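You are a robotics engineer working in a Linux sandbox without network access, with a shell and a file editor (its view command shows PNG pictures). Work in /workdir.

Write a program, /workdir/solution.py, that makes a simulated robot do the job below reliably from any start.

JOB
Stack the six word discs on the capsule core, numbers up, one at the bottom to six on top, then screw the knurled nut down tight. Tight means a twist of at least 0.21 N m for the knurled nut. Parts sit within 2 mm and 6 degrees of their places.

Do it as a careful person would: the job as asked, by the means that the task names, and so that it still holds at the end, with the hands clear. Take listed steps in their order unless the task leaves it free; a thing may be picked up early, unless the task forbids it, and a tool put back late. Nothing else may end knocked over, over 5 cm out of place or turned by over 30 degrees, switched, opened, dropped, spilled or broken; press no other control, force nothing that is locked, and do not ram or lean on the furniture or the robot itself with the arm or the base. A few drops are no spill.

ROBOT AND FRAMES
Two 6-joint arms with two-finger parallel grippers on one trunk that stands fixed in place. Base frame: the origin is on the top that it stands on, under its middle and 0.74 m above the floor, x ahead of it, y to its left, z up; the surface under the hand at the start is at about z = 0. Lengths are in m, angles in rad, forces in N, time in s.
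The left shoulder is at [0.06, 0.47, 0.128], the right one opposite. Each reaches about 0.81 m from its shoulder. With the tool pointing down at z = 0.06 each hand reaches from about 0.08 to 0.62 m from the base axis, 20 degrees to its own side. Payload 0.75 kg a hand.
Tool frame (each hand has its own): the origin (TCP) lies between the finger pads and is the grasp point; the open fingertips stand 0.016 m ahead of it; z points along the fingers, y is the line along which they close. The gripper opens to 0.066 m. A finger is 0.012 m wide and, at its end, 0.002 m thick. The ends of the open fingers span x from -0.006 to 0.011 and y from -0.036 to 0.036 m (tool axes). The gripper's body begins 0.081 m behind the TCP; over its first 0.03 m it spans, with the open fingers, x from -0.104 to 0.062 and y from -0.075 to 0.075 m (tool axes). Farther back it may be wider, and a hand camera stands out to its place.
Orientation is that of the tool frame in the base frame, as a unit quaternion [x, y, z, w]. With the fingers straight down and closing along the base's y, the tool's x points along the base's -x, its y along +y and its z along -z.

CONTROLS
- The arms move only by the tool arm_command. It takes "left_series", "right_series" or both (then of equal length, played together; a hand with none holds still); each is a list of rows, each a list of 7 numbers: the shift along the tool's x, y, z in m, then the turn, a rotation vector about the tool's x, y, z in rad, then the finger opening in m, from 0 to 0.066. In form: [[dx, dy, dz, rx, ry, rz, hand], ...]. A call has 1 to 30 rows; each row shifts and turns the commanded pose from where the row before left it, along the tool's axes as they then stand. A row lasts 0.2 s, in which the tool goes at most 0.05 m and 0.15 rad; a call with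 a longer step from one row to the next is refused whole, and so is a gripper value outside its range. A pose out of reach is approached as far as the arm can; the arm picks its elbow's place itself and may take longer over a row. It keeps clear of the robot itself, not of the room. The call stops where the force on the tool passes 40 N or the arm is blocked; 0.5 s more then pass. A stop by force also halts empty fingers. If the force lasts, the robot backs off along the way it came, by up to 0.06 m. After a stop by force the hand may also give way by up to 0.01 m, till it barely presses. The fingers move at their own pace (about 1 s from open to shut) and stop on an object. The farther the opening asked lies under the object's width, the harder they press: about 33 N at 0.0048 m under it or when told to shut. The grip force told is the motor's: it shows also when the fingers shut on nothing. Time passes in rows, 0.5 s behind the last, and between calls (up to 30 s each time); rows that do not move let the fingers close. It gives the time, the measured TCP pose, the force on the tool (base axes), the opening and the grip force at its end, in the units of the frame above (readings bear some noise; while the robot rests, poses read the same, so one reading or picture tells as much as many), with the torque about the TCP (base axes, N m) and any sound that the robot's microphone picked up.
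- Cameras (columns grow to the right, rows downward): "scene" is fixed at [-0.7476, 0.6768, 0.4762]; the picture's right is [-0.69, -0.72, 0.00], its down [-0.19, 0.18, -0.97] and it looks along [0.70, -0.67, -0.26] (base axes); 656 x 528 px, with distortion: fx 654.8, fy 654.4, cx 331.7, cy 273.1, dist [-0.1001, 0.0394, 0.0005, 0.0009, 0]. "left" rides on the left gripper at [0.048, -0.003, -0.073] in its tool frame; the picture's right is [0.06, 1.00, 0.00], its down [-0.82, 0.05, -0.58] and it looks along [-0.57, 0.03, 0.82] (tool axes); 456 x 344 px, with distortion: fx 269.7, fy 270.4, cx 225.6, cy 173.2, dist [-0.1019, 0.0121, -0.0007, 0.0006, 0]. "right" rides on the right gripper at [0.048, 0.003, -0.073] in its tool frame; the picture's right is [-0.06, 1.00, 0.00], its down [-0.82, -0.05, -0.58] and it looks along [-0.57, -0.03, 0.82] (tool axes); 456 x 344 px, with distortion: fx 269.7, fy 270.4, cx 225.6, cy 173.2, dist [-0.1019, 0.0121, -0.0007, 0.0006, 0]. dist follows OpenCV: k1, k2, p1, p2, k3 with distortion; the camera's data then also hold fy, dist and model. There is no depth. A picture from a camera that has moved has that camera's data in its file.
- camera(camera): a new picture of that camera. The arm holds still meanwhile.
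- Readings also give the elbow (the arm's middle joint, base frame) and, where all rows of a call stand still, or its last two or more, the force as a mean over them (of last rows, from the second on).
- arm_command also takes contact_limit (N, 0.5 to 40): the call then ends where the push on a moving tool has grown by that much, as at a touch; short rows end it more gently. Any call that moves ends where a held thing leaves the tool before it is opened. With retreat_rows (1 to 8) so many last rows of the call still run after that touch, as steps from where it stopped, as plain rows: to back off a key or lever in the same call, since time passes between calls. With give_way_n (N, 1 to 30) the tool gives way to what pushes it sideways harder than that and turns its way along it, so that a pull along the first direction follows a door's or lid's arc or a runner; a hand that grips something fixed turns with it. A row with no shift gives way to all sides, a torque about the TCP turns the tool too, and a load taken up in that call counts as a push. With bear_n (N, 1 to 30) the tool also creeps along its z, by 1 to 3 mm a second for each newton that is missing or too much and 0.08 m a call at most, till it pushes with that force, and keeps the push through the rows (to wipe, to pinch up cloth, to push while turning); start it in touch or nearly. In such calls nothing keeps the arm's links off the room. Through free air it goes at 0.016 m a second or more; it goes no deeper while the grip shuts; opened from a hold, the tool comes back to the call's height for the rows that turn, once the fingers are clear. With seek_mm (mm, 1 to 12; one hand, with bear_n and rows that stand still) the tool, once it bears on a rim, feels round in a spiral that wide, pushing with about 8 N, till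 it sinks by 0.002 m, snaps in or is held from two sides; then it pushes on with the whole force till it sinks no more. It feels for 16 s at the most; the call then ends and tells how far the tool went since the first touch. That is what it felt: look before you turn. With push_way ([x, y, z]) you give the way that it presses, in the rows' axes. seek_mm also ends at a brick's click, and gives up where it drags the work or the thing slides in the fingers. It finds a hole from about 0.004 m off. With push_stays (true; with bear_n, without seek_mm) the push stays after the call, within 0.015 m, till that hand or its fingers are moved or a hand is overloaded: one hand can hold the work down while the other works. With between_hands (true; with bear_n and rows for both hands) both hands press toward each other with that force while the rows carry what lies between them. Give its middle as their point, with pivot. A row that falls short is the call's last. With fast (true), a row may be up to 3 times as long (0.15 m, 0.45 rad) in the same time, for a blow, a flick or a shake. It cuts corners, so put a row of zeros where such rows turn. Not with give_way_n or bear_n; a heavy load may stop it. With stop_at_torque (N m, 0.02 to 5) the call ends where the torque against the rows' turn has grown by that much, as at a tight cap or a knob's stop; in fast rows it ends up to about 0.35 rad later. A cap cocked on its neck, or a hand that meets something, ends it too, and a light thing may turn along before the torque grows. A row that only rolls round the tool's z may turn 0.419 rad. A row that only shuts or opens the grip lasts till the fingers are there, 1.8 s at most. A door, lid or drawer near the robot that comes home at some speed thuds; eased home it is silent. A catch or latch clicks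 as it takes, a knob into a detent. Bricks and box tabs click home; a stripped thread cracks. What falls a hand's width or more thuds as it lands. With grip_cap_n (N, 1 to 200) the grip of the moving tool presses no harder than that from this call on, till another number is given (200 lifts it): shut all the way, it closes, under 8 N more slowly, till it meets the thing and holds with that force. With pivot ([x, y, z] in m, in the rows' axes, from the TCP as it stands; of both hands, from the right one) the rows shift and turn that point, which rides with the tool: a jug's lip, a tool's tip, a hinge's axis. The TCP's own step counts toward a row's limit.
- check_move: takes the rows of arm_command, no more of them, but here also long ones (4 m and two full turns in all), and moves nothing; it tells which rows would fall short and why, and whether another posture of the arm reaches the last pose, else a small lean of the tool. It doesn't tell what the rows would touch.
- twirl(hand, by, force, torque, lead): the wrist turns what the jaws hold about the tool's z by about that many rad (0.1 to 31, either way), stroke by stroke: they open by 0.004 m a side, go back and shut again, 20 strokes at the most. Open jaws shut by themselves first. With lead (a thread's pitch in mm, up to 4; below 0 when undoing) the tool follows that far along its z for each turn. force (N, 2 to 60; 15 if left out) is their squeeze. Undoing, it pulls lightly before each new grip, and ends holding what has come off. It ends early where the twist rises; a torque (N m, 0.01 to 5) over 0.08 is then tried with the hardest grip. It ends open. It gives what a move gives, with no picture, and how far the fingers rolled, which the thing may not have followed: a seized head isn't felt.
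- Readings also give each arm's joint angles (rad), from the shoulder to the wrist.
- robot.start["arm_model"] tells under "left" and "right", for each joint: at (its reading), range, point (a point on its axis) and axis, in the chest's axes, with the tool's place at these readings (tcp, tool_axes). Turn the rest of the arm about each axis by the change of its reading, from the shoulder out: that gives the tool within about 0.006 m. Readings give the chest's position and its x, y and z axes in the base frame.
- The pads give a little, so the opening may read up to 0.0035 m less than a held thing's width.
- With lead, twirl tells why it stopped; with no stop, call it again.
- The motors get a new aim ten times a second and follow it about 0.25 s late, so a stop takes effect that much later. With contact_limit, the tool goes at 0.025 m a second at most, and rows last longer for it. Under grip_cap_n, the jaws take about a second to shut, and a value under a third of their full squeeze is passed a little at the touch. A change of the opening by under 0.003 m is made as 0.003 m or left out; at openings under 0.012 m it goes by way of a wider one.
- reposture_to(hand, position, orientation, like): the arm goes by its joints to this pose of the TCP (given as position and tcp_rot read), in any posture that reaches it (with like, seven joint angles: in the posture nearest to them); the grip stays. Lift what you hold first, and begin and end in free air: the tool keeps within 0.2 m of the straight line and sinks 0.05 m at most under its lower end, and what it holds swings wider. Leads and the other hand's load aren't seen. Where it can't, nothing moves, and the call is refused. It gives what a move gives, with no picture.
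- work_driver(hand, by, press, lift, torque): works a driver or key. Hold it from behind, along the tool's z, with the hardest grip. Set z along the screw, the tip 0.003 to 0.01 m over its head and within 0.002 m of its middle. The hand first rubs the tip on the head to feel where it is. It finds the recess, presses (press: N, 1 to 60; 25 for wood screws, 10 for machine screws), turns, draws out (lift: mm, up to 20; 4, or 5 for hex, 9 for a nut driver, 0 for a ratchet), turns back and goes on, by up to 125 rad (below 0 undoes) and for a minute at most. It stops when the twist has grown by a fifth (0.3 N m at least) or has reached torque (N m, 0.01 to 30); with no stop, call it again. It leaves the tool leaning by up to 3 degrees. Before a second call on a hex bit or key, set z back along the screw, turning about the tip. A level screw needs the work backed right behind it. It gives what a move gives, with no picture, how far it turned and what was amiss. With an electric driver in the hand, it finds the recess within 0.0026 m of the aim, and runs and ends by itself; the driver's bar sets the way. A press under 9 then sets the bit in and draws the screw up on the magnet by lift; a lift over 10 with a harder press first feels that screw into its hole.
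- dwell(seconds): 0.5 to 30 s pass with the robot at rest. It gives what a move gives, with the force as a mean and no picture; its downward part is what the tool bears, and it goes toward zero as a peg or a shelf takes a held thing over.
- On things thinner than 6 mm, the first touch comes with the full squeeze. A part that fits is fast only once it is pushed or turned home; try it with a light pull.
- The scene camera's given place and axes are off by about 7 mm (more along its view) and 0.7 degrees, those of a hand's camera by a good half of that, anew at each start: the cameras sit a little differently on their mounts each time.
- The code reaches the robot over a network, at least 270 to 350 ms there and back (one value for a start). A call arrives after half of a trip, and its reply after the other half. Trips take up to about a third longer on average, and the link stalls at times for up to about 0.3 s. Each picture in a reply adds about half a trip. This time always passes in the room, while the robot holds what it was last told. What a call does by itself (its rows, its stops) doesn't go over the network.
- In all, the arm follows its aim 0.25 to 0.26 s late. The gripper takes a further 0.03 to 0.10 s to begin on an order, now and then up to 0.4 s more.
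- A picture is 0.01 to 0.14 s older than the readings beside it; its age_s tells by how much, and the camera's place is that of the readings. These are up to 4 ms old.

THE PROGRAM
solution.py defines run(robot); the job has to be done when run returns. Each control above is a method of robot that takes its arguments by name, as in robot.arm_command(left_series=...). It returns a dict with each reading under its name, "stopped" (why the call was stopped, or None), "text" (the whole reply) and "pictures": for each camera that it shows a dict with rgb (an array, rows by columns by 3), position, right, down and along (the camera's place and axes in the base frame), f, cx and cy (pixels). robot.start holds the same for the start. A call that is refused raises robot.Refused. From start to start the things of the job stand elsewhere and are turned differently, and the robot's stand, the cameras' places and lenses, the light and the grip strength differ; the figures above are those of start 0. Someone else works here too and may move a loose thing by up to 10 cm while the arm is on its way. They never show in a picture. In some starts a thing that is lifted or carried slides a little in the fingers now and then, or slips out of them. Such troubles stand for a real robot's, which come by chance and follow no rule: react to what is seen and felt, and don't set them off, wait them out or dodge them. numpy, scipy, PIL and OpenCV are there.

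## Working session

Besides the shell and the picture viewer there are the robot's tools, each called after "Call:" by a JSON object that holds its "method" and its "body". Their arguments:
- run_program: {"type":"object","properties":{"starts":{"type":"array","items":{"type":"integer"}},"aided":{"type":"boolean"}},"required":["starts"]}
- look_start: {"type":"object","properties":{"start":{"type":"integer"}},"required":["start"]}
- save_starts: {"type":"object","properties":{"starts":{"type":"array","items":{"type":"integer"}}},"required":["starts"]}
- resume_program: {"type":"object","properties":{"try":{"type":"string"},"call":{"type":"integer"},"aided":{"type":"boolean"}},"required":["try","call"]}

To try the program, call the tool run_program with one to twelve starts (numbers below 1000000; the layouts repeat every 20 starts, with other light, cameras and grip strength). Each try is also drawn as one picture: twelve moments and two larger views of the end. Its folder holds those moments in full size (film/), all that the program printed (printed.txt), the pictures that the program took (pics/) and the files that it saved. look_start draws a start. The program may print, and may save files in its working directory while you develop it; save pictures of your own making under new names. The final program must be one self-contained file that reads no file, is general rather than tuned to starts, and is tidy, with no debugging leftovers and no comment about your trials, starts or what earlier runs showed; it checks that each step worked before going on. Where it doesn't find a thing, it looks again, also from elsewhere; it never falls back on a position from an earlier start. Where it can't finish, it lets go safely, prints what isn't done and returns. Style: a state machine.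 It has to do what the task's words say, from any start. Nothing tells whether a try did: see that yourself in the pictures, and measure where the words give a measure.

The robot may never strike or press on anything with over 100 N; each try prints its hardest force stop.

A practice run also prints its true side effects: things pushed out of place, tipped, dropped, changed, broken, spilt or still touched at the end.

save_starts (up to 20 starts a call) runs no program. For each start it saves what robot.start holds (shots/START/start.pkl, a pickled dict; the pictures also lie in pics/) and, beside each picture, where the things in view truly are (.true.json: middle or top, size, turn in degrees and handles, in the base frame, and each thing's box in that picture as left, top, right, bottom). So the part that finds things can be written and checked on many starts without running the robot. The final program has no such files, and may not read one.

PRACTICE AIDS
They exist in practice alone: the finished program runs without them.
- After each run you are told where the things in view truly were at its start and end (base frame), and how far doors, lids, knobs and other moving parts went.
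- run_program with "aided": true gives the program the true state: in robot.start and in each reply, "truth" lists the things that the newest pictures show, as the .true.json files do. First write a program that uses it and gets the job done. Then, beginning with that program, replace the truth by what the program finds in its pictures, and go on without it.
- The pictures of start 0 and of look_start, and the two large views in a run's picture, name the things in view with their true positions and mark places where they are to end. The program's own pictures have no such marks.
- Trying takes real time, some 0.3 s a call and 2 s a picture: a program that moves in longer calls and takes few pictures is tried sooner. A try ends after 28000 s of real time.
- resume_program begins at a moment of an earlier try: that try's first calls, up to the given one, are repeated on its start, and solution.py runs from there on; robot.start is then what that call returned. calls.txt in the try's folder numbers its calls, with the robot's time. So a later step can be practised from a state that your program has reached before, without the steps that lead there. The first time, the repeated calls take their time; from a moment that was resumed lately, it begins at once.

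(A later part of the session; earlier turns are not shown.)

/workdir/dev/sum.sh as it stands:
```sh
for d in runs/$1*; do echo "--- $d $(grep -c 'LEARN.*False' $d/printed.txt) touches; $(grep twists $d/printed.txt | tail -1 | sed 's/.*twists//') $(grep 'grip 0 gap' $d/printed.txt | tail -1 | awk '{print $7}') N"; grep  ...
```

Call:
{"method": "run_program", "body": {"starts": [100,101,102,103,104,105,106,107]}}

```text
start 100: the program ran to its end; ended at 671 s after 431 calls; force stops 0; side effects: none; picture: runs/026_start100/film.png
truly, at the start (base frame, m): word disc middle [0.131, 0.087, 0.019], turned -76.0 degrees; word disc middle [0.189, 0.025, 0.019], turned -94.0 degrees; word disc middle [0.134, 0.147, 0.019], turned -85.0 degrees; word disc middle [0.194, 0.145, 0.019], turned -112.0 degrees; word disc middle [0.129, 0.027, 0.019], turned -67.0 degrees; word disc middle [0.191, 0.085, 0.019], turned -103.0 degrees; knurled nut middle [0.052, -0.247, 0.007], turned 81.0 degrees; capsule leaflet middle [0.381, -0.201, 0.133], turned -85.0 degrees; capsule core middle [0.185, -0.15, 0.028], turned -90.0 degrees; disc stand middle [0.161, 0.086, 0.01], turned -92.0 degrees; boxed capsule kit middle [0.473, -0.617, 0.066], turned -89.0 degrees; boxed capsule kit middle [0.477, -0.62, 0.022], turned -90.0 degrees
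truly, at the end (base frame, m): word disc middle [0.185, -0.15, 0.024], turned -83.0 degrees; word disc middle [0.185, -0.15, 0.026], turned -108.0 degrees; word disc middle [0.185, -0.15, 0.029], turned -87.0 degrees; word disc middle [0.185, -0.15, 0.032], turned -114.0 degrees; word disc middle [0.185, -0.15, 0.035], turned -72.0 degrees; word disc middle [0.185, -0.15, 0.038], turned -113.0 degrees; knurled nut middle [0.185, -0.15, 0.047], turned 137.0 degrees; capsule leaflet middle [0.381, -0.201, 0.133], turned -85.0 degrees; capsule core middle [0.185, -0.15, 0.028], turned -92.0 degrees; boxed capsule kit middle [0.473, -0.617, 0.066], turned -89.0 degrees; disc stand middle [0.162, 0.086, 0.01], turned -92.0 degrees; boxed capsule kit middle [0.477, -0.62, 0.022], turned -90.0 degrees
7 -2.572 lead 0.045 at [ 179.8 -145.6   60.8] F [ 0.2 -1.1 -0.2] M [21. -9. 22.]
   [410] roll q7 -2.543 lead 0.047 at [ 179.3 -145.6   60.8] F [1.7 4.3 0.1] M [-10.  14.  28.]
   [411] roll q7 -2.513 lead 0.047 at [ 179.  -145.7   60.8] F [-0.2  0.3 -0.6] M [18. -3. 33.]
   [412] roll q7 -2.478 lead 0.042 at [ 178.8 -145.6   60.8] F [-1.2  1.8 -0.1] M [-6. 16. 22.]
   [413] roll q7 -2.454 lead 0.048 at [ 179.  -145.5   60.8] F [0.6 3.7 0. ] M [-3.  7. 27.]
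   [414] roll q7 -2.417 lead 0.041 at [ 178.7 -145.5   60.7] F [ 1.7  3.5 -0.3] M [-5. 12. 25.]
   [415] roll q7 -2.390 lead 0.044 at [ 178.4 -145.7   60.7] F [-1.5 -1.6  0.1] M [21. -7. 21.]
   [416] roll q7 -2.349 lead 0.033 at [ 178.2 -145.5   60.8] F [-0.1  1.9  0. ] M [-6. 15. 22.]
   [417] roll q7 -2.323 lead 0.037 at [ 178.4 -145.4   60.7] F [-0.8  1.4  1. ] M [-13.  11.  21.]
   [418] roll q7 -2.294 lead 0.038 at [ 178.3 -145.3   60.8] F [-2.  -1.8 -0.5] M [ 20. -11.  24.]
   [419] roll q7 -2.263 lead 0.036 at [ 178.2 -145.2   60.8] F [-1.1 -1.3  0.3] M [18. -5. 22.]
   [420] roll q7 -2.225 lead 0.029 at [ 178.5 -145.    60.8] F [0.5 1.9 0.5] M [-9. 10. 13.]
   [421] roll q7 -2.197 lead 0.031 at [ 178.4 -144.8   61. ] F [-0.9  0.3 -0.5] M [ 8. -6. 19.]
   [422] roll q7 -2.169 lead 0.033 at [ 178.3 -144.8   61. ] F [-1.3 -0.2  0.4] M [14. -7. 20.]
   [423] roll q7 -2.139 lead 0.032 at [ 178.2 -144.7   61. ] F [-1.1 -0.2 -0.8] M [13. -5. 20.]
   [424] roll q7 -2.105 lead 0.029 at [ 178.5 -144.5   61. ] F [1.2 2.6 1.4] M [-15.  10.  12.]
   [425] roll q7 -2.078 lead 0.032 at [ 178.4 -144.5   61. ] F [0.2 2.  0.5] M [ 7. -1. 15.]
   [426] roll q7 -2.052 lead 0.035 at [ 178.2 -144.4   61. ] F [-1.1  0.3  0.2] M [12. -6. 15.]
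   [427] grip 66 gap 65.6 force 0.0 at [ 180.6 -145.4   60.9]
   [427] twists [26. 28. 28. 26.]
== INSPECT part 7 [427] t 660.0 cpu 29
   [428] r -> [ 182.1 -173.7  110. ] err [ 0.1 -0.4 -1.6] [-0.7 -0.  -0.6] F [ 2.4  5.5 -1.1] gap 65.6
   [429] holder s0.95 v0.68 [ 182.4 -144.5    0.9] ax [ 0.1 -0. ] tilt [-0.9 -0.4 -0. ]
   [429] holder s0.95 v0.67 [ 182.6 -144.6    0.8] ax [-0.  0.]
   [429] nut s0.90 v1.00 printed False in holder [-1.   0.1 52.9]  
   [429] inspected s0.90 v1.00 top [-1.   0.1 52.9] False
== FINISH part 7 [429] t 665.5 cpu 29
   [430] grip 66 gap 65.6 force 0.2 at [ 182.2 -174.4  108.4]
   [431] r -> [ 240. -380.  220.] err [ 1.3 -0.3 -2.5] [0.7 0.8 0.2] F [-0.1  1.  -3.9] gap 65.6
Done: six discs are stacked and the nut has taken a twist of about 0.28 N m.

start 101: the program ran to its end; ended at 721 s after 486 calls; force stops 0; side effects: none; picture: runs/026_start101/film.png
truly, at the start (base frame, m): word disc middle [0.22, 0.176, 0.019], turned -85.0 degrees; word disc middle [0.267, 0.105, 0.019], turned -103.0 degrees; word disc middle [0.231, 0.234, 0.019], turned -94.0 degrees; word disc middle [0.29, 0.223, 0.019], turned -121.0 degrees; word disc middle [0.208, 0.117, 0.019], turned -76.0 degrees; word disc middle [0.279, 0.164, 0.019], turned -112.0 degrees; knurled nut middle [0.269, -0.144, 0.007], turned 97.0 degrees; capsule core middle [0.285, -0.05, 0.028], turned -90.0 degrees; disc stand middle [0.249, 0.17, 0.01], turned -101.0 degrees; capsule leaflet middle [0.519, -0.158, 0.133], turned -82.0 degrees
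truly, at the end (base frame, m): word disc middle [0.285, -0.049, 0.024], turned -86.0 degrees; word disc middle [0.285, -0.049, 0.026], turned -107.0 degrees; word disc middle [0.285, -0.049, 0.029], turned -96.0 degrees; word disc middle [0.285, -0.05, 0.032], turned -137.0 degrees; word disc middle [0.285, -0.05, 0.035], turned -78.0 degrees; word disc middle [0.285, -0.05, 0.038], turned -108.0 degrees; knurled nut middle [0.285, -0.05, 0.047], turned -33.0 degrees; disc stand middle [0.249, 0.17, 0.01], turned -101.0 degrees; capsule leaflet middle [0.519, -0.158, 0.133], turned -82.0 degrees; capsule core middle [0.285, -0.05, 0.028], turned -92.0 degrees; boxed capsule kit middle [0.573, -0.517, 0.066], turned -89.0 degrees; boxed capsule kit middle [0.577, -0.52, 0.022], turned -90.0 degrees
0.  6. 30.]
   [465] roll q7 -2.199 lead 0.051 at [287.4 -50.8  62.5] F [-0.4 -4.2  0.6] M [23. -1. 33.]
   [466] roll q7 -2.168 lead 0.051 at [287.5 -50.8  62.5] F [-1.1 -2.6  0.1] M [  4. -14.  36.]
   [467] roll q7 -2.138 lead 0.050 at [287.8 -50.8  62.5] F [1.7 1.1 1.9] M [ 4. 14. 32.]
   [468] roll q7 -2.109 lead 0.051 at [288.  -50.9  62.5] F [ 1.6 -0.2  1.3] M [ 4. 15. 31.]
   [469] roll q7 -2.086 lead 0.058 at [288.3 -51.1  62.4] F [2.6 1.9 2.1] M [-12.  -3.  36.]
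   [470] roll q7 -2.048 lead 0.051 at [288.7 -51.2  62.3] F [2.8 0.8 0.5] M [ 0. 12. 33.]
   [471] roll q7 -2.022 lead 0.054 at [289.1 -51.1  62.3] F [2.2 1.4 3.8] M [-21.   7.  34.]
   [472] roll q7 -1.975 lead 0.038 at [289.7 -51.2  62.4] F [ 2.3 -0.4  4.1] M [-5. 12. 20.]
   [472] twists [30.]
== TIGHTEN part 7 [472] t 695.1 cpu 33
   [473] grip 66 gap 65.8 force 0.0 at [288.1 -50.4  62. ]
   [473] settle True miss [-1.6  0.8 -0.4] F [0.6 1.6 1.8]
   [474] roll q7 -2.689 lead 0.003 at [287.1 -50.   61.7] F [-0.2 -0.6  1.2] M [ 10. -13.   0.]
   [475] holder s0.81 v0.79 [288.2 -51.4   1.5] ax [0. 0.]
   [475] nut s0.92 v1.00 printed False in holder [ 0.9  1.9 57.6]  
   [475] settle True miss [-1.1  0.1 -0.3] F [-0.2 -0.6  1.2]
   [476] grip 0 gap 26.7 force 32.6 at [287.1 -50.2  61.5]
   [477] roll q7 -2.684 lead 0.027 at [287.1 -50.3  61.5] F [4.5 5.1 4.2] M [-6. 21. 14.]
   [478] roll q7 -2.673 lead 0.046 at [287.1 -50.3  61.5] F [4.1 4.5 2.2] M [ 4. 18. 27.]
   [479] roll q7 -2.646 lead 0.050 at [287.1 -50.4  61.5] F [3.1 5.4 1.4] M [ 1. 18. 30.]
   [480] roll q7 -2.620 lead 0.054 at [287.2 -50.5  61.4] F [1.8 1.1 1. ] M [-8. -5. 39.]
   [481] roll q7 -2.587 lead 0.051 at [287.3 -50.5  61.5] F [ 1.1  0.2 -1.3] M [18.  6. 37.]
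   [482] grip 66 gap 65.8 force 0.2 at [286.6 -50.1  61.4]
   [482] twists [30. 33.]
== INSPECT part 7 [482] t 709.0 cpu 33
   [483] r -> [ 288.2 -101.4  130. ] err [ 0.  -1.7 -0.9] [-0.6  0.2  0.2] F [ 4.3  7.3 -0.5] gap 65.8
   [484] holder s0.93 v0.67 [291.  -52.3   1.3] ax [ 0.1 -0. ] tilt [ 0.9 -0.7  0. ]
   [484] holder s0.92 v0.68 [291.1 -52.4   1.3] ax [0. 0.]
   [484] nut s0.91 v1.00 printed False in holder [-1.2 -1.3 54.9]  
   [484] inspected s0.91 v1.00 top [-1.2 -1.3 54.9] False
== FINISH part 7 [484] t 715.1 cpu 33
   [485] grip 66 gap 65.8 force 0.2 at [ 288.1 -103.4  129.3]
   [486] r -> [ 240. -380.  220.] err [ 5.4 -0.9 -2.8] [ 0.7 -0.2  0.2] F [3.2 1.6 1.5] gap 65.8
Done: six discs are stacked and the nut has taken a twist of about 0.33 N m.

start 102: the program ran to its end; ended at 596 s after 392 calls; force stops 0; side effects: none; picture: runs/026_start102/film.png
truly, at the start (base frame, m): word disc middle [0.109, 0.188, 0.019], turned -76.0 degrees; word disc middle [0.167, 0.126, 0.019], turned -94.0 degrees; word disc middle [0.111, 0.248, 0.019], turned -85.0 degrees; word disc middle [0.171, 0.246, 0.019], turned -112.0 degrees; word disc middle [0.107, 0.128, 0.019], turned -67.0 degrees; word disc middle [0.169, 0.186, 0.019], turned -103.0 degrees; knurled nut middle [0.141, -0.074, 0.007], turned 158.0 degrees; boxed capsule kit middle [0.473, -0.467, 0.066], turned -89.0 degrees; boxed capsule kit middle [0.477, -0.47, 0.022], turned -90.0 degrees; boxed capsule kit middle [0.482, -0.593, 0.022], turned -88.0 degrees; disc stand middle [0.139, 0.187, 0.01], turned -92.0 degrees
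truly, at the end (base frame, m): word disc middle [0.185, 0.0, 0.024], turned -77.0 degrees; word disc middle [0.185, 0.0, 0.026], turned -98.0 degrees; word disc middle [0.185, 0.0, 0.029], turned -76.0 degrees; word disc middle [0.185, 0.0, 0.032], turned -114.0 degrees; word disc middle [0.185, 0.0, 0.035], turned -72.0 degrees; word disc middle [0.185, 0.0, 0.038], turned -106.0 degrees; knurled nut middle [0.185, 0.0, 0.047], turned -144.0 degrees; boxed capsule kit middle [0.473, -0.467, 0.066], turned -89.0 degrees; disc stand middle [0.139, 0.187, 0.01], turned -92.0 degrees; boxed capsule kit middle [0.477, -0.47, 0.022], turned -90.0 degrees; boxed capsule kit middle [0.482, -0.593, 0.022], turned -88.0 degrees; capsule leaflet middle [0.376, 0.049, 0.133], turned -94.0 degrees; capsule core middle [0.185, 0.0, 0.028], turned -92.0 degrees
 [369] roll q7 -2.210 lead 0.032 at [185.3   6.2  66.9] F [ 0.5 -1.1  0. ] M [15.  6.  8.]
   [370] roll q7 -2.187 lead 0.039 at [185.3   6.2  66.9] F [-0.3 -0.2  1.1] M [10.  7. 15.]
   [371] roll q7 -2.153 lead 0.035 at [185.3   6.2  66.9] F [-1.1  0.   0.1] M [ 8.  5. 14.]
   [372] roll q7 -2.140 lead 0.052 at [185.3   6.1  66.9] F [-0.6  0.9  2. ] M [13.  5. 24.]
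   [373] roll q7 -2.116 lead 0.058 at [185.2   6.   66.9] F [-0.3  1.8 -0.5] M [ 4. -1. 29.]
   [374] roll q7 -2.092 lead 0.064 at [185.1   5.8  66.9] F [ 0.4 -3.2  0.1] M [ 9.  0. 36.]
   [375] roll q7 -2.066 lead 0.068 at [185.    5.7  66.9] F [-0.8 -2.6  1.3] M [17.  0. 39.]
   [375] twists [32.]
== TIGHTEN part 7 [375] t 564.1 cpu 27
   [376] grip 66 gap 65.4 force 0.1 at [184.3   6.4  67. ]
   [376] settle True miss [-0.7  0.7  0.1] F [-1.3  6.3 -0.8]
   [377] roll q7 -2.692 lead 0.010 at [184.4   6.   67.1] F [ 0.2 -0.7  1. ] M [19.  2.  0.]
   [378] holder s0.90 v0.56 [184.2   5.9   4.7] ax [ 0. -0.]
   [378] nut s0.78 v1.00 printed False in holder [ 0.7  0.2 53.2]  
   [379] settle True miss [-0.4 -0.8 -0.3] F [ 0.6 -6.7  1. ]
   [380] grip 0 gap 26.6 force 33.1 at [184.8   6.7  64.7]
   [381] roll q7 -2.685 lead 0.036 at [184.7   6.8  64.7] F [-0.1  4.4  0.2] M [-26. -13.  15.]
   [382] roll q7 -2.666 lead 0.047 at [184.8   6.8  64.7] F [ 0.1 -2.   0. ] M [ 7.  7. 20.]
   [383] roll q7 -2.644 lead 0.055 at [184.9   6.8  64.7] F [ 0.7 -2.9  0.4] M [14.  4. 30.]
   [384] roll q7 -2.619 lead 0.060 at [184.9   6.6  64.7] F [-0.6 -0.1  0. ] M [13. -3. 30.]
   [385] roll q7 -2.590 lead 0.061 at [184.9   6.3  64.8] F [-0.7 -0.7  0.3] M [ 9. -5. 38.]
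   [386] roll q7 -2.561 lead 0.062 at [184.9   6.   64.8] F [ 0.9 -5.4  0.5] M [19.  2. 35.]
   [387] grip 66 gap 65.6 force 0.1 at [184.6   6.5  64.8]
   [387] twists [32. 32.]
== INSPECT part 7 [387] t 580.9 cpu 27
   [389] l -> [184.2  35.9 110. ] err [ 0.5 -0.3 -0.9] [ 0.2 -0.2 -0.1] F [ 1.7 -7.2 -1.6] gap 65.6
   [390] holder s0.94 v0.67 [182.9   5.2   4.1] ax [0.9 0.6] tilt [ 1.5 -5.7 -0. ]
   [390] holder s0.94 v0.66 [184.5   6.4   3.7] ax [ 0. -0.]
   [390] nut s0.87 v1.00 printed False in holder [-0.4  0.9 56.4]  
   [390] inspected s0.87 v1.00 top [-0.4  0.9 56.4] False
== FINISH part 7 [390] t 589.3 cpu 27
   [391] grip 66 gap 65.6 force 0.1 at [184.7  35.7 109.3]
   [392] l -> [240. 380. 220.] err [-8.8  1.8 -1.7] [-0.9  0.8  0. ] F [ 0.2 -1.  -3.2] gap 65.6
Done: six discs are stacked and the nut has taken a twist of about 0.33 N m.

start 103: the program ran to its end; ended at 559 s after 364 calls; force stops 0; side effects: none; picture: runs/026_start103/film.png
truly, at the start (base frame, m): word disc middle [0.227, 0.238, 0.019], turned -56.0 degrees; word disc middle [0.302, 0.199, 0.019], turned -74.0 degrees; word disc middle [0.208, 0.295, 0.019], turned -65.0 degrees; word disc middle [0.265, 0.314, 0.019], turned -92.0 degrees; word disc middle [0.245, 0.181, 0.019], turned -47.0 degrees; word disc middle [0.284, 0.256, 0.019], turned -83.0 degrees; knurled nut middle [0.231, -0.139, 0.007], turned -151.0 degrees; boxed capsule kit middle [0.523, -0.417, 0.066], turned -89.0 degrees; boxed capsule kit middle [0.527, -0.42, 0.022], turned -90.0 degrees; boxed capsule kit middle [0.532, -0.543, 0.022], turned -88.0 degrees; disc stand middle [0.255, 0.247, 0.01], turned -72.0 degrees; capsule leaflet middle [0.464, 0.116, 0.133], turned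 -86.0 degrees
truly, at the end (base frame, m): word disc middle [0.235, 0.05, 0.024], turned -58.0 degrees; word disc middle [0.235, 0.05, 0.026], turned -75.0 degrees; word disc middle [0.235, 0.05, 0.029], turned -70.0 degrees; word disc middle [0.235, 0.05, 0.032], turned -95.0 degrees; word disc middle [0.235, 0.05, 0.035], turned -47.0 degrees; word disc middle [0.235, 0.05, 0.038], turned -85.0 degrees; knurled nut middle [0.235, 0.05, 0.047], turned -133.0 degrees; disc stand middle [0.255, 0.247, 0.01], turned -72.0 degrees; boxed capsule kit middle [0.523, -0.417, 0.066], turned -89.0 degrees; boxed capsule kit middle [0.527, -0.42, 0.022], turned -90.0 degrees; capsule leaflet middle [0.464, 0.116, 0.133], turned -86.0 degrees; boxed capsule kit middle [0.532, -0.543, 0.022], turned -88.0 degrees; capsule core middle [0.235, 0.05, 0.028], turned -92.0 degrees
23
   [333] grip 66 gap 65.7 force 0.1 at [234.3  52.7  57. ]
   [333] settle True miss [-0.3  0.1  0. ] F [1.1 3.3 0.5]
   [334] roll q7 -2.693 lead 0.008 at [234.4  52.7  56.1] F [3.1 8.7 0.8] M [-14.  10.   0.]
   [335] holder s0.65 v0.76 [236.1  53.4  -1.1] ax [-0. -0.]
   [335] nut s0.88 v1.00 printed False in holder [ 0.2 -0.6 54.5]  
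   [343] settle False miss [-0.5  0.5  5.7] F [-2.4 -6.6 -2.4]
   [345] settle True miss [-0.4  0.8  1. ] F [2.7 9.1 1. ]
   [346] grip 0 gap 27.0 force 33.2 at [235.4  52.7  59.9]
   [347] roll q7 -2.684 lead 0.027 at [235.4  52.7  59.9] F [2.4 6.5 2.4] M [-12.  18.   4.]
   [348] roll q7 -2.666 lead 0.039 at [235.4  52.7  59.9] F [0.1 0.3 0.2] M [ 1. 14. 22.]
   [349] roll q7 -2.632 lead 0.035 at [235.4  52.7  59.9] F [ 0.1 -0.1  0.4] M [ 4.  8. 14.]
   [350] roll q7 -2.603 lead 0.035 at [235.6  52.9  59.9] F [3.1 7.6 3.5] M [-27.   7.  16.]
   [351] roll q7 -2.562 lead 0.025 at [235.7  52.9  59.8] F [3.4 8.5 2.6] M [-15.  17.  12.]
   [352] roll q7 -2.527 lead 0.019 at [235.5  52.7  59.9] F [2.9 6.9 3.4] M [-19.  -8.   3.]
   [353] roll q7 -2.496 lead 0.019 at [235.7  52.8  59.9] F [1.9 8.  2. ] M [-23.   2.  -4.]
   [354] roll q7 -2.474 lead 0.027 at [235.7  52.9  59.9] F [-0.1 -1.6  0.4] M [ 9.  6. 16.]
   [355] roll q7 -2.453 lead 0.036 at [235.7  52.9  60. ] F [-3.1 -9.2  0.9] M [24.  1. 20.]
   [356] roll q7 -2.430 lead 0.043 at [235.8  52.9  60. ] F [ 0.1 -1.4 -0.1] M [-14.   2.  25.]
   [357] roll q7 -2.406 lead 0.049 at [235.8  53.   60. ] F [-1.5 -4.1  0.6] M [ 4. -6. 30.]
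   [358] roll q7 -2.383 lead 0.055 at [235.7  53.   60.1] F [ -3.1 -11.4   0.2] M [25.  4. 34.]
   [359] roll q7 -2.352 lead 0.055 at [235.7  53.1  60.1] F [-1.4 -3.5 -0.2] M [-3. -4. 40.]
   [360] grip 66 gap 65.4 force 0.0 at [235.9  53.1  60.1]
   [360] twists [31. 32.]
== INSPECT part 7 [360] t 545.4 cpu 23
   [361] r -> [236.1  23.4 110. ] err [ 0.2  1.1 -1.2] [-0.   0.4 -0.5] F [ 3.2  8.9 -1.4] gap 65.4
   [362] holder s0.90 v0.68 [238.7  53.8  -2.4] ax [-1.1 -0.1] tilt [ 1.2  2.7 -0. ]
   [362] holder s0.92 v0.67 [236.5  53.6  -2.5] ax [-0. -0.]
   [362] nut s0.91 v1.00 printed False in holder [ 0.2 -1.4 57.2]  
   [362] inspected s0.91 v1.00 top [ 0.2 -1.4 57.2] False
== FINISH part 7 [362] t 552.1 cpu 23
   [363] grip 66 gap 65.4 force 0.0 at [236.3  24.4 109.3]
   [364] r -> [ 240. -380.  220.] err [ 6.9 -3.2 -5.7] [0.3 0.4 0.1] F [3.9 1.6 1. ] gap 65.4
Done: six discs are stacked and the nut has taken a twist of about 0.32 N m.

start 104: the program ran to its end; ended at 609 s after 403 calls; force stops 0; side effects: none; picture: runs/026_start104/film.png
truly, at the start (base frame, m): word disc middle [0.22, 0.106, 0.019], turned -72.0 degrees; word disc middle [0.281, 0.048, 0.019], turned -90.0 degrees; word disc middle [0.218, 0.166, 0.019], turned -81.0 degrees; word disc middle [0.278, 0.168, 0.019], turned -108.0 degrees; word disc middle [0.221, 0.046, 0.019], turned -63.0 degrees; word disc middle [0.28, 0.108, 0.019], turned -99.0 degrees; knurled nut middle [0.253, -0.286, 0.007], turned -116.0 degrees; capsule core middle [0.285, -0.1, 0.028], turned -90.0 degrees; disc stand middle [0.25, 0.107, 0.01], turned -88.0 degrees; capsule leaflet middle [0.508, -0.032, 0.133], turned -87.0 degrees
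truly, at the end (base frame, m): word disc middle [0.285, -0.1, 0.024], turned -142.0 degrees; word disc middle [0.285, -0.1, 0.026], turned -158.0 degrees; word disc middle [0.285, -0.1, 0.029], turned -147.0 degrees; word disc middle [0.285, -0.1, 0.032], turned -174.0 degrees; word disc middle [0.285, -0.1, 0.038], turned -174.0 degrees; knurled nut middle [0.285, -0.1, 0.047], turned -58.0 degrees; capsule core middle [0.285, -0.1, 0.028], turned -92.0 degrees; disc stand middle [0.25, 0.107, 0.01], turned -88.0 degrees; boxed capsule kit middle [0.573, -0.567, 0.066], turned -89.0 degrees; boxed capsule kit middle [0.577, -0.57, 0.022], turned -90.0 degrees
-0.5 -2.8 -0.1] M [22. -6. 38.]
   [382] twists [32.]
== TIGHTEN part 7 [382] t 574.8 cpu 24
   [383] grip 66 gap 65.5 force 0.0 at [ 288.3 -101.1   59.4]
   [383] settle True miss [-0.7 -0.2  0. ] F [-2.  -2.8 -0.3]
   [384] roll q7 -2.693 lead 0.015 at [ 288.4 -101.1   59.5] F [-0.1 -0.7  0.3] M [-9.  3.  3.]
   [385] holder s0.87 v0.80 [ 289.9 -100.    -1.8] ax [-0. -0.]
   [385] nut s0.86 v1.00 printed False in holder [ 0.  -0.8 54.5]  
   [385] settle True miss [-0.7  0.3  0.8] F [-0.1 -0.7  0.3]
   [386] grip 0 gap 27.0 force 31.1 at [ 288.6 -101.2   59.3]
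   [387] roll q7 -2.683 lead 0.035 at [ 288.6 -101.2   59.3] F [-0.1 -0.5 -0.6] M [15.  3. 13.]
   [388] roll q7 -2.667 lead 0.049 at [ 288.6 -101.2   59.3] F [-0.5 -2.  -0.4] M [15.  5. 22.]
   [389] roll q7 -2.632 lead 0.044 at [ 288.9 -101.    59.3] F [1.9 2.7 3.7] M [-18.  10.  19.]
   [390] roll q7 -2.601 lead 0.043 at [ 288.9 -101.1   59.3] F [ 1.1 -0.8  1.6] M [14.  3. 18.]
   [391] roll q7 -2.562 lead 0.034 at [ 288.9 -101.1   59.3] F [-0.5 -0.7 -0.4] M [15.  1. 14.]
   [392] roll q7 -2.533 lead 0.035 at [ 288.8 -101.1   59.3] F [ 1.3 -0.2  0. ] M [19. -6. 11.]
   [393] roll q7 -2.499 lead 0.031 at [ 288.8 -101.1   59.3] F [ 0.2 -1.  -0.7] M [13.  1. 13.]
   [394] roll q7 -2.473 lead 0.035 at [ 288.7 -101.1   59.3] F [ 0.6  0.5 -0.5] M [11.  0. 11.]
   [395] roll q7 -2.444 lead 0.036 at [ 288.7 -101.1   59.3] F [ 1.1 -0.7 -0.3] M [ 3.  3. 16.]
   [396] roll q7 -2.427 lead 0.049 at [ 288.7 -101.1   59.2] F [ 0.9  0.7 -0.2] M [ 0.  8. 23.]
   [397] roll q7 -2.401 lead 0.053 at [ 288.6 -101.1   59.3] F [ 0.  -1.4  0.6] M [20. -3. 38.]
   [398] roll q7 -2.378 lead 0.060 at [ 288.7 -101.    59.3] F [3.4 3.3 1.6] M [-22.  16.  34.]
   [399] grip 66 gap 65.5 force 0.0 at [ 287.5 -101.4   59.3]
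   [399] twists [32. 31.]
== INSPECT part 7 [399] t 598.1 cpu 24
   [400] r -> [ 289.9 -130.   110. ] err [ 1.7 -0.8 -1.3] [-0.  -0.3  0.5] F [3.7 7.5 0.4] gap 65.5
   [401] holder s0.92 v0.67 [ 289.6 -101.9   -2.5] ax [-0.7  0.6] tilt [ 3.5  2.7 -0. ]
   [401] holder s0.92 v0.66 [ 288.3 -100.7   -2.2] ax [-0. -0.]
   [401] nut s0.88 v1.00 printed False in holder [-0.3 -2.  56.9]  
   [401] inspected s0.88 v1.00 top [-0.3 -2.  56.9] False
== FINISH part 7 [401] t 603.8 cpu 24
   [402] grip 66 gap 65.5 force 0.0 at [ 291.5 -131.   108.8]
   [403] r -> [ 240. -380.  220.] err [ 5.5 -0.2 -0.4] [ 0.2 -0.3 -0.3] F [3.9 2.2 1.1] gap 65.5
Done: six discs are stacked and the nut has taken a twist of about 0.33 N m.

start 105: the program ran to its end; ended at 527 s after 358 calls; force stops 0; side effects: none; picture: runs/026_start105/film.png
truly, at the start (base frame, m): word disc middle [0.208, -0.022, 0.019], turned -44.0 degrees; word disc middle [0.29, -0.044, 0.019], turned -62.0 degrees; word disc middle [0.178, 0.03, 0.019], turned -53.0 degrees; word disc middle [0.231, 0.06, 0.019], turned -80.0 degrees; word disc middle [0.238, -0.074, 0.019], turned -35.0 degrees; word disc middle [0.26, 0.008, 0.019], turned -71.0 degrees; knurled nut middle [0.372, -0.236, 0.007], turned 162.0 degrees; disc stand middle [0.234, -0.007, 0.01], turned -60.0 degrees; capsule core middle [0.285, -0.15, 0.028], turned -90.0 degrees; capsule leaflet middle [0.526, -0.24, 0.133], turned -97.0 degrees
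truly, at the end (base frame, m): word disc middle [0.285, -0.15, 0.024], turned -45.0 degrees; word disc middle [0.285, -0.15, 0.026], turned -65.0 degrees; word disc middle [0.285, -0.15, 0.029], turned -41.0 degrees; word disc middle [0.285, -0.15, 0.032], turned -80.0 degrees; word disc middle [0.285, -0.15, 0.035], turned -38.0 degrees; word disc middle [0.285, -0.15, 0.038], turned -75.0 degrees; knurled nut middle [0.285, -0.15, 0.047], turned -140.0 degrees; capsule core middle [0.285, -0.15, 0.028], turned -92.0 degrees; capsule leaflet middle [0.526, -0.24, 0.133], turned -97.0 degrees; disc stand middle [0.234, -0.007, 0.01], turned -60.0 degrees
 1.2 -0.4] M [-8. -4.  5.]
   [338] roll q7 -2.633 lead 0.021 at [ 281.2 -147.8   59.1] F [ 0.9  1.3 -0.5] M [14.  6. 10.]
   [339] roll q7 -2.619 lead 0.037 at [ 281.3 -147.8   59.2] F [1.3 2.3 0.4] M [-13.   2.  24.]
   [340] roll q7 -2.585 lead 0.033 at [ 281.1 -147.7   59.1] F [1.3 1.  0.6] M [-12.  -1.  21.]
   [341] roll q7 -2.564 lead 0.042 at [ 281.2 -147.7   59.1] F [ 1.7  2.2 -0.7] M [-12.   4.  28.]
   [342] roll q7 -2.535 lead 0.043 at [ 281.2 -147.7   59.1] F [ 1.8  1.7 -1.1] M [-9.  8. 31.]
   [343] roll q7 -2.511 lead 0.048 at [ 281.2 -147.7   59.1] F [ 2.1  1.6 -0.3] M [-14.   7.  35.]
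   [344] roll q7 -2.477 lead 0.044 at [ 281.1 -147.7   59.1] F [ 2.1  2.6 -0.5] M [-16.  10.  37.]
   [344] twists [31.]
== TIGHTEN part 7 [344] t 502.4 cpu 27
   [345] grip 66 gap 65.8 force 0.0 at [ 281.5 -148.    59.2]
   [345] settle True miss [ 0.4 -0.3  0.1] F [-0.2  0.4 -0.1]
   [346] roll q7 -2.691 lead -0.000 at [ 281.9 -148.2   59.2] F [1.3 1.9 0.4] M [-6. 15. -4.]
   [347] holder s0.78 v0.81 [ 282.3 -146.8   -0.2] ax [-0. -0.]
   [347] nut s0.95 v1.00 printed False in holder [ 0.  -0.4 54. ]  
   [347] settle True miss [ 0.4 -0.5 -1.1] F [1.3 1.9 0.4]
   [348] grip 0 gap 26.6 force 32.8 at [ 281.4 -147.9   59.2]
   [349] roll q7 -2.683 lead 0.022 at [ 281.5 -147.8   59.2] F [ 0.4  0.5 -0.5] M [-11.  -7.   8.]
   [350] roll q7 -2.661 lead 0.030 at [ 281.1 -147.9   59.2] F [1.1 0.6 0.3] M [ 8.  4. 22.]
   [351] roll q7 -2.645 lead 0.043 at [ 281.1 -147.8   59.2] F [1.6 1.5 0. ] M [-10.   6.  28.]
   [352] roll q7 -2.617 lead 0.046 at [ 281.1 -147.8   59.2] F [ 2.3  0.9 -0.4] M [-12.   7.  36.]
   [353] roll q7 -2.587 lead 0.046 at [ 281.  -147.8   59.2] F [1.1 0.3 0.2] M [-4.  6. 40.]
   [354] grip 66 gap 66.1 force 0.1 at [ 280.8 -147.6   59.2]
   [354] twists [31. 33.]
== INSPECT part 7 [354] t 515.7 cpu 27
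   [355] r -> [ 282.3 -146.8  140. ] err [-0.3 -0.9 -1.5] [-0.7  0.3 -0. ] F [ 1.1  0.8 -4.3] gap 66.1
   [356] holder s0.93 v0.66 [ 280.5 -146.2   -1.3] ax [-0.  0.] tilt [-1.7 -1.  -0. ]
   [356] holder s0.93 v0.64 [ 280.5 -146.2   -1.3] ax [-0. -0.]
   [356] nut s0.99 v1.00 printed False in holder [ 0.4  0.1 55.3]  
   [356] inspected s0.99 v1.00 top [ 0.4  0.1 55.3] False
== FINISH part 7 [356] t 521.7 cpu 27
   [357] grip 66 gap 66.1 force 0.0 at [ 282.2 -147.4  140.2]
   [358] r -> [ 240. -380.  220.] err [ 2.  -0.4 -1.8] [ 0.6  0.1 -0.1] F [4.  2.3 2. ] gap 66.1
Done: six discs are stacked and the nut has taken a twist of about 0.33 N m.

start 106: the program ran to its end; ended at 719 s after 491 calls; force stops 0; side effects: none; picture: runs/026_start106/film.png
truly, at the start (base frame, m): word disc middle [0.196, 0.103, 0.019], turned -98.0 degrees; word disc middle [0.226, 0.024, 0.019], turned -116.0 degrees; word disc middle [0.221, 0.158, 0.019], turned -107.0 degrees; word disc middle [0.276, 0.133, 0.019], turned -134.0 degrees; word disc middle [0.171, 0.049, 0.019], turned -89.0 degrees; word disc middle [0.251, 0.079, 0.019], turned -125.0 degrees; knurled nut middle [0.19, -0.129, 0.007], turned 6.0 degrees; capsule core middle [0.285, -0.05, 0.028], turned -90.0 degrees; capsule leaflet middle [0.46, 0.062, 0.133], turned -87.0 degrees; disc stand middle [0.223, 0.091, 0.01], turned -114.0 degrees
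truly, at the end (base frame, m): word disc middle [0.285, -0.05, 0.024], turned -101.0 degrees; word disc middle [0.285, -0.05, 0.026], turned -114.0 degrees; word disc middle [0.285, -0.05, 0.029], turned -109.0 degrees; word disc middle [0.285, -0.05, 0.032], turned -140.0 degrees; word disc middle [0.285, -0.05, 0.035], turned -94.0 degrees; word disc middle [0.285, -0.05, 0.038], turned -130.0 degrees; knurled nut middle [0.285, -0.05, 0.047], turned 40.0 degrees; disc stand middle [0.223, 0.091, 0.01], turned -115.0 degrees; capsule core middle [0.285, -0.05, 0.028], turned -92.0 degrees; boxed capsule kit middle [0.573, -0.517, 0.066], turned -89.0 degrees; capsule leaflet middle [0.46, 0.062, 0.133], turned -87.0 degrees; boxed capsule kit middle [0.577, -0.52, 0.022], turned -90.0 degrees
282.6 -44.2  63.4] F [-1.4 -1.7  1.2] M [18. -6. 16.]
   [469] roll q7 -2.597 lead 0.039 at [282.7 -43.9  63.4] F [2.6 3.5 1.9] M [-11.  21.  16.]
   [470] roll q7 -2.582 lead 0.053 at [282.7 -44.   63.4] F [0.8 1.  0.6] M [-6. -3. 24.]
   [471] roll q7 -2.556 lead 0.058 at [282.7 -43.9  63.4] F [-0.4 -2.   0.8] M [23. -1. 32.]
   [472] roll q7 -2.524 lead 0.056 at [282.4 -44.   63.4] F [ 1.   1.4 -0.2] M [14.  5. 34.]
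   [473] roll q7 -2.479 lead 0.041 at [282.7 -43.7  63.4] F [2.5 4.5 1.9] M [-15.   2.  32.]
   [474] roll q7 -2.461 lead 0.053 at [282.7 -43.8  63.3] F [3.1 4.9 1.6] M [-17.   3.  31.]
   [475] roll q7 -2.425 lead 0.047 at [282.3 -43.8  63.4] F [ 0.7  0.7 -0.5] M [16.  2. 26.]
   [476] roll q7 -2.390 lead 0.042 at [282.  -43.9  63.4] F [-2.  -2.4  0. ] M [18. -1. 24.]
   [477] roll q7 -2.350 lead 0.032 at [282.  -43.7  63.4] F [2.2 3.8 1.5] M [-10.  17.  20.]
   [478] roll q7 -2.331 lead 0.043 at [282.  -43.8  63.4] F [1.1 1.2 0.4] M [-4. -2. 24.]
   [479] roll q7 -2.295 lead 0.037 at [281.6 -43.8  63.4] F [-0.8 -2.6 -0.9] M [23. -6. 23.]
   [480] roll q7 -2.263 lead 0.035 at [281.1 -43.9  64.1] F [-0.6 -2.4  0. ] M [24. -4. 17.]
   [481] roll q7 -2.229 lead 0.031 at [281.4 -43.8  64. ] F [-0.8 -0.8 -0.5] M [19. -5. 15.]
   [482] roll q7 -2.206 lead 0.038 at [281.1 -43.7  64. ] F [-0.2 -0.7 -0.1] M [17. -1. 21.]
   [483] roll q7 -2.173 lead 0.035 at [280.8 -43.7  64.1] F [-2.  -3.7 -0.8] M [28. -9. 14.]
   [484] roll q7 -2.143 lead 0.035 at [280.8 -43.6  64.1] F [-2.7 -3.9 -0.5] M [18.  2. 15.]
   [485] roll q7 -2.114 lead 0.035 at [280.7 -43.5  64.1] F [-1.7 -3.  -0.7] M [22. -2. 17.]
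   [486] roll q7 -2.082 lead 0.034 at [280.4 -43.3  63.9] F [-1.5 -1.7  1. ] M [ 19. -10.  17.]
   [487] grip 66 gap 66.0 force 0.1 at [281.7 -44.3  63.9]
   [487] twists [26. 30. 29. 28.]
== INSPECT part 7 [487] t 707.5 cpu 30
   [488] r -> [283.4 -42.5 140. ] err [ 1.6 -0.6 -1.2] [-0.1  0.1 -0.2] F [ 1.  -1.4 -4.2] gap 66.0
   [489] holder s0.91 v0.72 [285.9 -44.1   2.8] ax [-0.3 -0. ] tilt [-0.2  1.9  0. ]
   [489] holder s0.91 v0.71 [285.1 -44.2   2.8] ax [ 0. -0.]
   [489] nut s0.95 v1.00 printed False in holder [ 0.1 -0.7 56. ]  
   [489] inspected s0.95 v1.00 top [ 0.1 -0.7 56. ] False
== FINISH part 7 [489] t 712.8 cpu 30
   [490] grip 66 gap 66.0 force 0.2 at [285.1 -42.3 140.5]
   [491] r -> [ 240. -380.  220.] err [ 5.3 -0.2 -2.1] [ 0.8  0.6 -0.3] F [4.4 3.  2.4] gap 66.0
Done: six discs are stacked and the nut has taken a twist of about 0.30 N m.

start 107: the program ran to its end; ended at 736 s after 500 calls; force stops 0; side effects: none; picture: runs/026_start107/film.png
truly, at the start (base frame, m): word disc middle [0.197, 0.117, 0.019], turned -67.0 degrees; word disc middle [0.264, 0.064, 0.019], turned -85.0 degrees; word disc middle [0.19, 0.176, 0.019], turned -76.0 degrees; word disc middle [0.25, 0.184, 0.019], turned -103.0 degrees; word disc middle [0.204, 0.057, 0.019], turned -58.0 degrees; word disc middle [0.257, 0.124, 0.019], turned -94.0 degrees; knurled nut middle [0.238, -0.355, 0.007], turned -22.0 degrees; disc stand middle [0.227, 0.12, 0.01], turned -83.0 degrees; capsule leaflet middle [0.484, -0.015, 0.133], turned -100.0 degrees; capsule core middle [0.235, -0.1, 0.028], turned -90.0 degrees; boxed capsule kit middle [0.523, -0.567, 0.066], turned -89.0 degrees; boxed capsule kit middle [0.527, -0.57, 0.022],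 turned -90.0 degrees
truly, at the end (base frame, m): word disc middle [0.235, -0.1, 0.024], turned -77.0 degrees; word disc middle [0.234, -0.1, 0.026], turned -88.0 degrees; word disc middle [0.235, -0.1, 0.029], turned -84.0 degrees; word disc middle [0.235, -0.1, 0.032], turned -113.0 degrees; word disc middle [0.234, -0.1, 0.035], turned -66.0 degrees; word disc middle [0.235, -0.1, 0.038], turned -116.0 degrees; knurled nut middle [0.235, -0.1, 0.047], turned 24.0 degrees; disc stand middle [0.227, 0.121, 0.01], turned -83.0 degrees; capsule core middle [0.235, -0.1, 0.028], turned -92.0 degrees; boxed capsule kit middle [0.523, -0.567, 0.066], turned -89.0 degrees; boxed capsule kit middle [0.527, -0.57, 0.022], turned -90.0 degrees
ttle True miss [-0.3 -1.  -1.4] F [ 0.3 -1.1  0.7]
   [478] grip 0 gap 26.9 force 33.3 at [ 236.4 -101.1   59.2]
   [479] roll q7 -2.691 lead 0.040 at [ 236.4 -101.    59.2] F [ 0.2 -1.2  3.5] M [-11.  -7.  13.]
   [480] roll q7 -2.682 lead 0.061 at [ 236.4 -101.    59.2] F [-0.5 -1.7  3.1] M [-2. -5. 35.]
   [481] roll q7 -2.651 lead 0.060 at [ 236.4 -101.    59.2] F [-0.7 -0.9  2.1] M [ 1. -3. 32.]
   [482] roll q7 -2.616 lead 0.055 at [ 236.4 -101.    59.2] F [-1.1 -0.9  2.7] M [-3. -3. 33.]
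   [483] roll q7 -2.591 lead 0.060 at [ 236.3 -101.    59.1] F [-0.5  0.9  3. ] M [-10.   5.  32.]
   [484] roll q7 -2.544 lead 0.043 at [ 236.2 -101.    59.1] F [-1.  -1.4  1.4] M [21.  2. 21.]
   [485] roll q7 -2.515 lead 0.044 at [ 236.1 -101.    59.1] F [1.1 1.5 3.6] M [-8. -3. 25.]
   [486] roll q7 -2.484 lead 0.043 at [ 236.1 -101.    59.1] F [0.5 0.  3. ] M [-9. -1. 21.]
   [487] roll q7 -2.454 lead 0.043 at [ 236. -101.   59.] F [-0.1  0.6  3.4] M [-5. -3. 20.]
   [488] roll q7 -2.417 lead 0.036 at [ 236. -101.   59.] F [0.2 0.7 2.6] M [-7. -3. 13.]
   [489] roll q7 -2.386 lead 0.035 at [ 235.9 -101.    58.9] F [0.  1.  3.7] M [-8.  0. 11.]
   [490] roll q7 -2.354 lead 0.033 at [ 235.8 -100.9   58.9] F [1.  1.5 3.7] M [-13.   5.  10.]
   [491] roll q7 -2.331 lead 0.040 at [ 235.7 -100.9   58.9] F [0.1 0.7 1.1] M [ 5. -7. 13.]
   [492] roll q7 -2.304 lead 0.043 at [ 235.4 -100.9   58.9] F [-0.5 -2.1 -0.1] M [31.  0. 19.]
   [493] roll q7 -2.286 lead 0.055 at [ 235.5 -100.9   58.9] F [-1.3 -1.6  1.3] M [ 1. -3. 29.]
   [494] roll q7 -2.262 lead 0.061 at [ 235.8 -100.8   58.9] F [-1.4 -2.2  2.6] M [ 2. -4. 35.]
   [495] roll q7 -2.239 lead 0.068 at [ 236.  -100.8   58.9] F [1.  0.4 1.2] M [-4.  3. 43.]
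   [496] grip 66 gap 65.9 force 0.1 at [ 236.2 -101.    58.8]
   [496] twists [33. 34.]
== INSPECT part 7 [496] t 725.4 cpu 28
   [497] r -> [ 236.  -100.2  140. ] err [-0.4 -1.  -0.6] [-0.4  0.2 -0.3] F [ 1.   2.1 -3.5] gap 65.9
   [498] holder s0.96 v0.74 [ 236.9 -100.4    0.5] ax [-0.   0.5] tilt [1.7 0.3 0. ]
   [498] holder s0.96 v0.71 [236.8 -99.1   0.5] ax [-0. -0.]
   [498] nut s0.97 v1.00 printed False in holder [-0.3 -3.4 61.5]  
   [498] inspected s0.97 v1.00 top [-0.3 -3.4 61.5] False
== FINISH part 7 [498] t 730.8 cpu 28
   [499] grip 66 gap 65.9 force 0.0 at [ 235.5 -101.   139.9]
   [500] r -> [ 240. -380.  220.] err [ 3.9  0.5 -1.8] [0.5 0.6 0.1] F [3.1 2.  0.8] gap 65.9
Done: six discs are stacked and the nut has taken a twist of about 0.34 N m.
```

```bash
cd /workdir && sh dev/sum.sh 026 | cut -c1-260 | head -80; wc -l src/*.py; ls runs | tail -12
```

```text
--- runs/026_start100 0 touches;  [26. 28. 28. 26.] 21.9 N
PREP1 FIND1 ok1 ok2 ok3 ok4 ok5 ok6 FIND7 PICK7 CARR7 ALIG7 SEAT7 RUN+ TIGH7 TIGH7 TIGH7 TIGH7 INSP7 FINI7 
--- runs/026_start101 0 touches;  [30. 33.] 32.6 N
CARRY, the knurled nut: stopped in row 7 (right hand): the held thing left the tool; the commanded pose is now the measured one
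RUN_DOWN, the knurled nut: it does not show on the core
PREP1 FIND1 ok1 ok2 ok3 ok4 ok5 ok6 FIND7 PICK7 CARR7 RECO7 INSP7 FIND7 PICK7 CARR7 ALIG7 SEAT7 RUN+ RECO7 INSP7 FIND7 PICK7 CARR7 ALIG7 SEAT7 RUN+ TIGH7 TIGH7 INSP7 FINI7 
--- runs/026_start102 1 touches;  [32. 32.] 33.1 N
PREP1 FIND1 ok1 FIND2 PICK2 CARR2 ALIG2 THRE2 ALIG2 ALIG2 THRE2 INSP2 ok3 ok4 ok5 ok6 FIND7 PICK7 CARR7 ALIG7 SEAT7 RUN+ TIGH7 TIGH7 INSP7 FINI7 
--- runs/026_start103 1 touches;  [31. 32.] 33.2 N
PREP1 FIND1 ok1 ok2 FIND3 PICK3 CARR3 ALIG3 THRE3 ALIG3 THRE3 INSP3 ok4 ok5 ok6 FIND7 PICK7 CARR7 ALIG7 SEAT7 RUN+ TIGH7 TIGH7 INSP7 FINI7 
--- runs/026_start104 0 touches;  [32. 31.] 31.1 N
PREP1 FIND1 ok1 ok2 ok3 ok4 ok5 ok6 FIND7 PICK7 CARR7 ALIG7 SEAT7 RUN+ TIGH7 RUN+ TIGH7 TIGH7 INSP7 FINI7 
--- runs/026_start105 0 touches;  [31. 33.] 32.8 N
PICK, the knurled nut: it does not show under the fingers
PREP1 FIND1 ok1 ok2 ok3 ok4 ok5 ok6 FIND7 PICK7 RECO7 INSP7 FIND7 PICK7 CARR7 ALIG7 SEAT7 RUN+ TIGH7 TIGH7 INSP7 FINI7 
--- runs/026_start106 0 touches;  [26. 30. 29. 28.] 20.5 N
PICK, the knurled nut: it does not show under the fingers
PREP1 FIND1 ok1 ok2 ok3 ok4 ok5 ok6 FIND7 PICK7 RECO7 INSP7 FIND7 PICK7 CARR7 ALIG7 SEAT7 RUN+ TIGH7 TIGH7 TIGH7 TIGH7 INSP7 FINI7 
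--- runs/026_start107 0 touches;  [33. 34.] 33.3 N
PICK, the knurled nut: it does not show under the fingers
PREP1 FIND1 ok1 ok2 ok3 ok4 ok5 ok6 FIND7 PICK7 RECO7 INSP7 FIND7 PICK7 CARR7 ALIG7 SEAT7 RUN+ TIGH7 RUN+ TIGH7 TIGH7 INSP7 FINI7 
  164 src/10_head.py
  400 src/20_vision.py
  223 src/30_arm.py
  510 src/40_job.py
 1297 total
025_start60
025_start62
025_start63
025_start64
026_start100
026_start101
026_start102
026_start103
026_start104
026_start105
026_start106
026_start107
```

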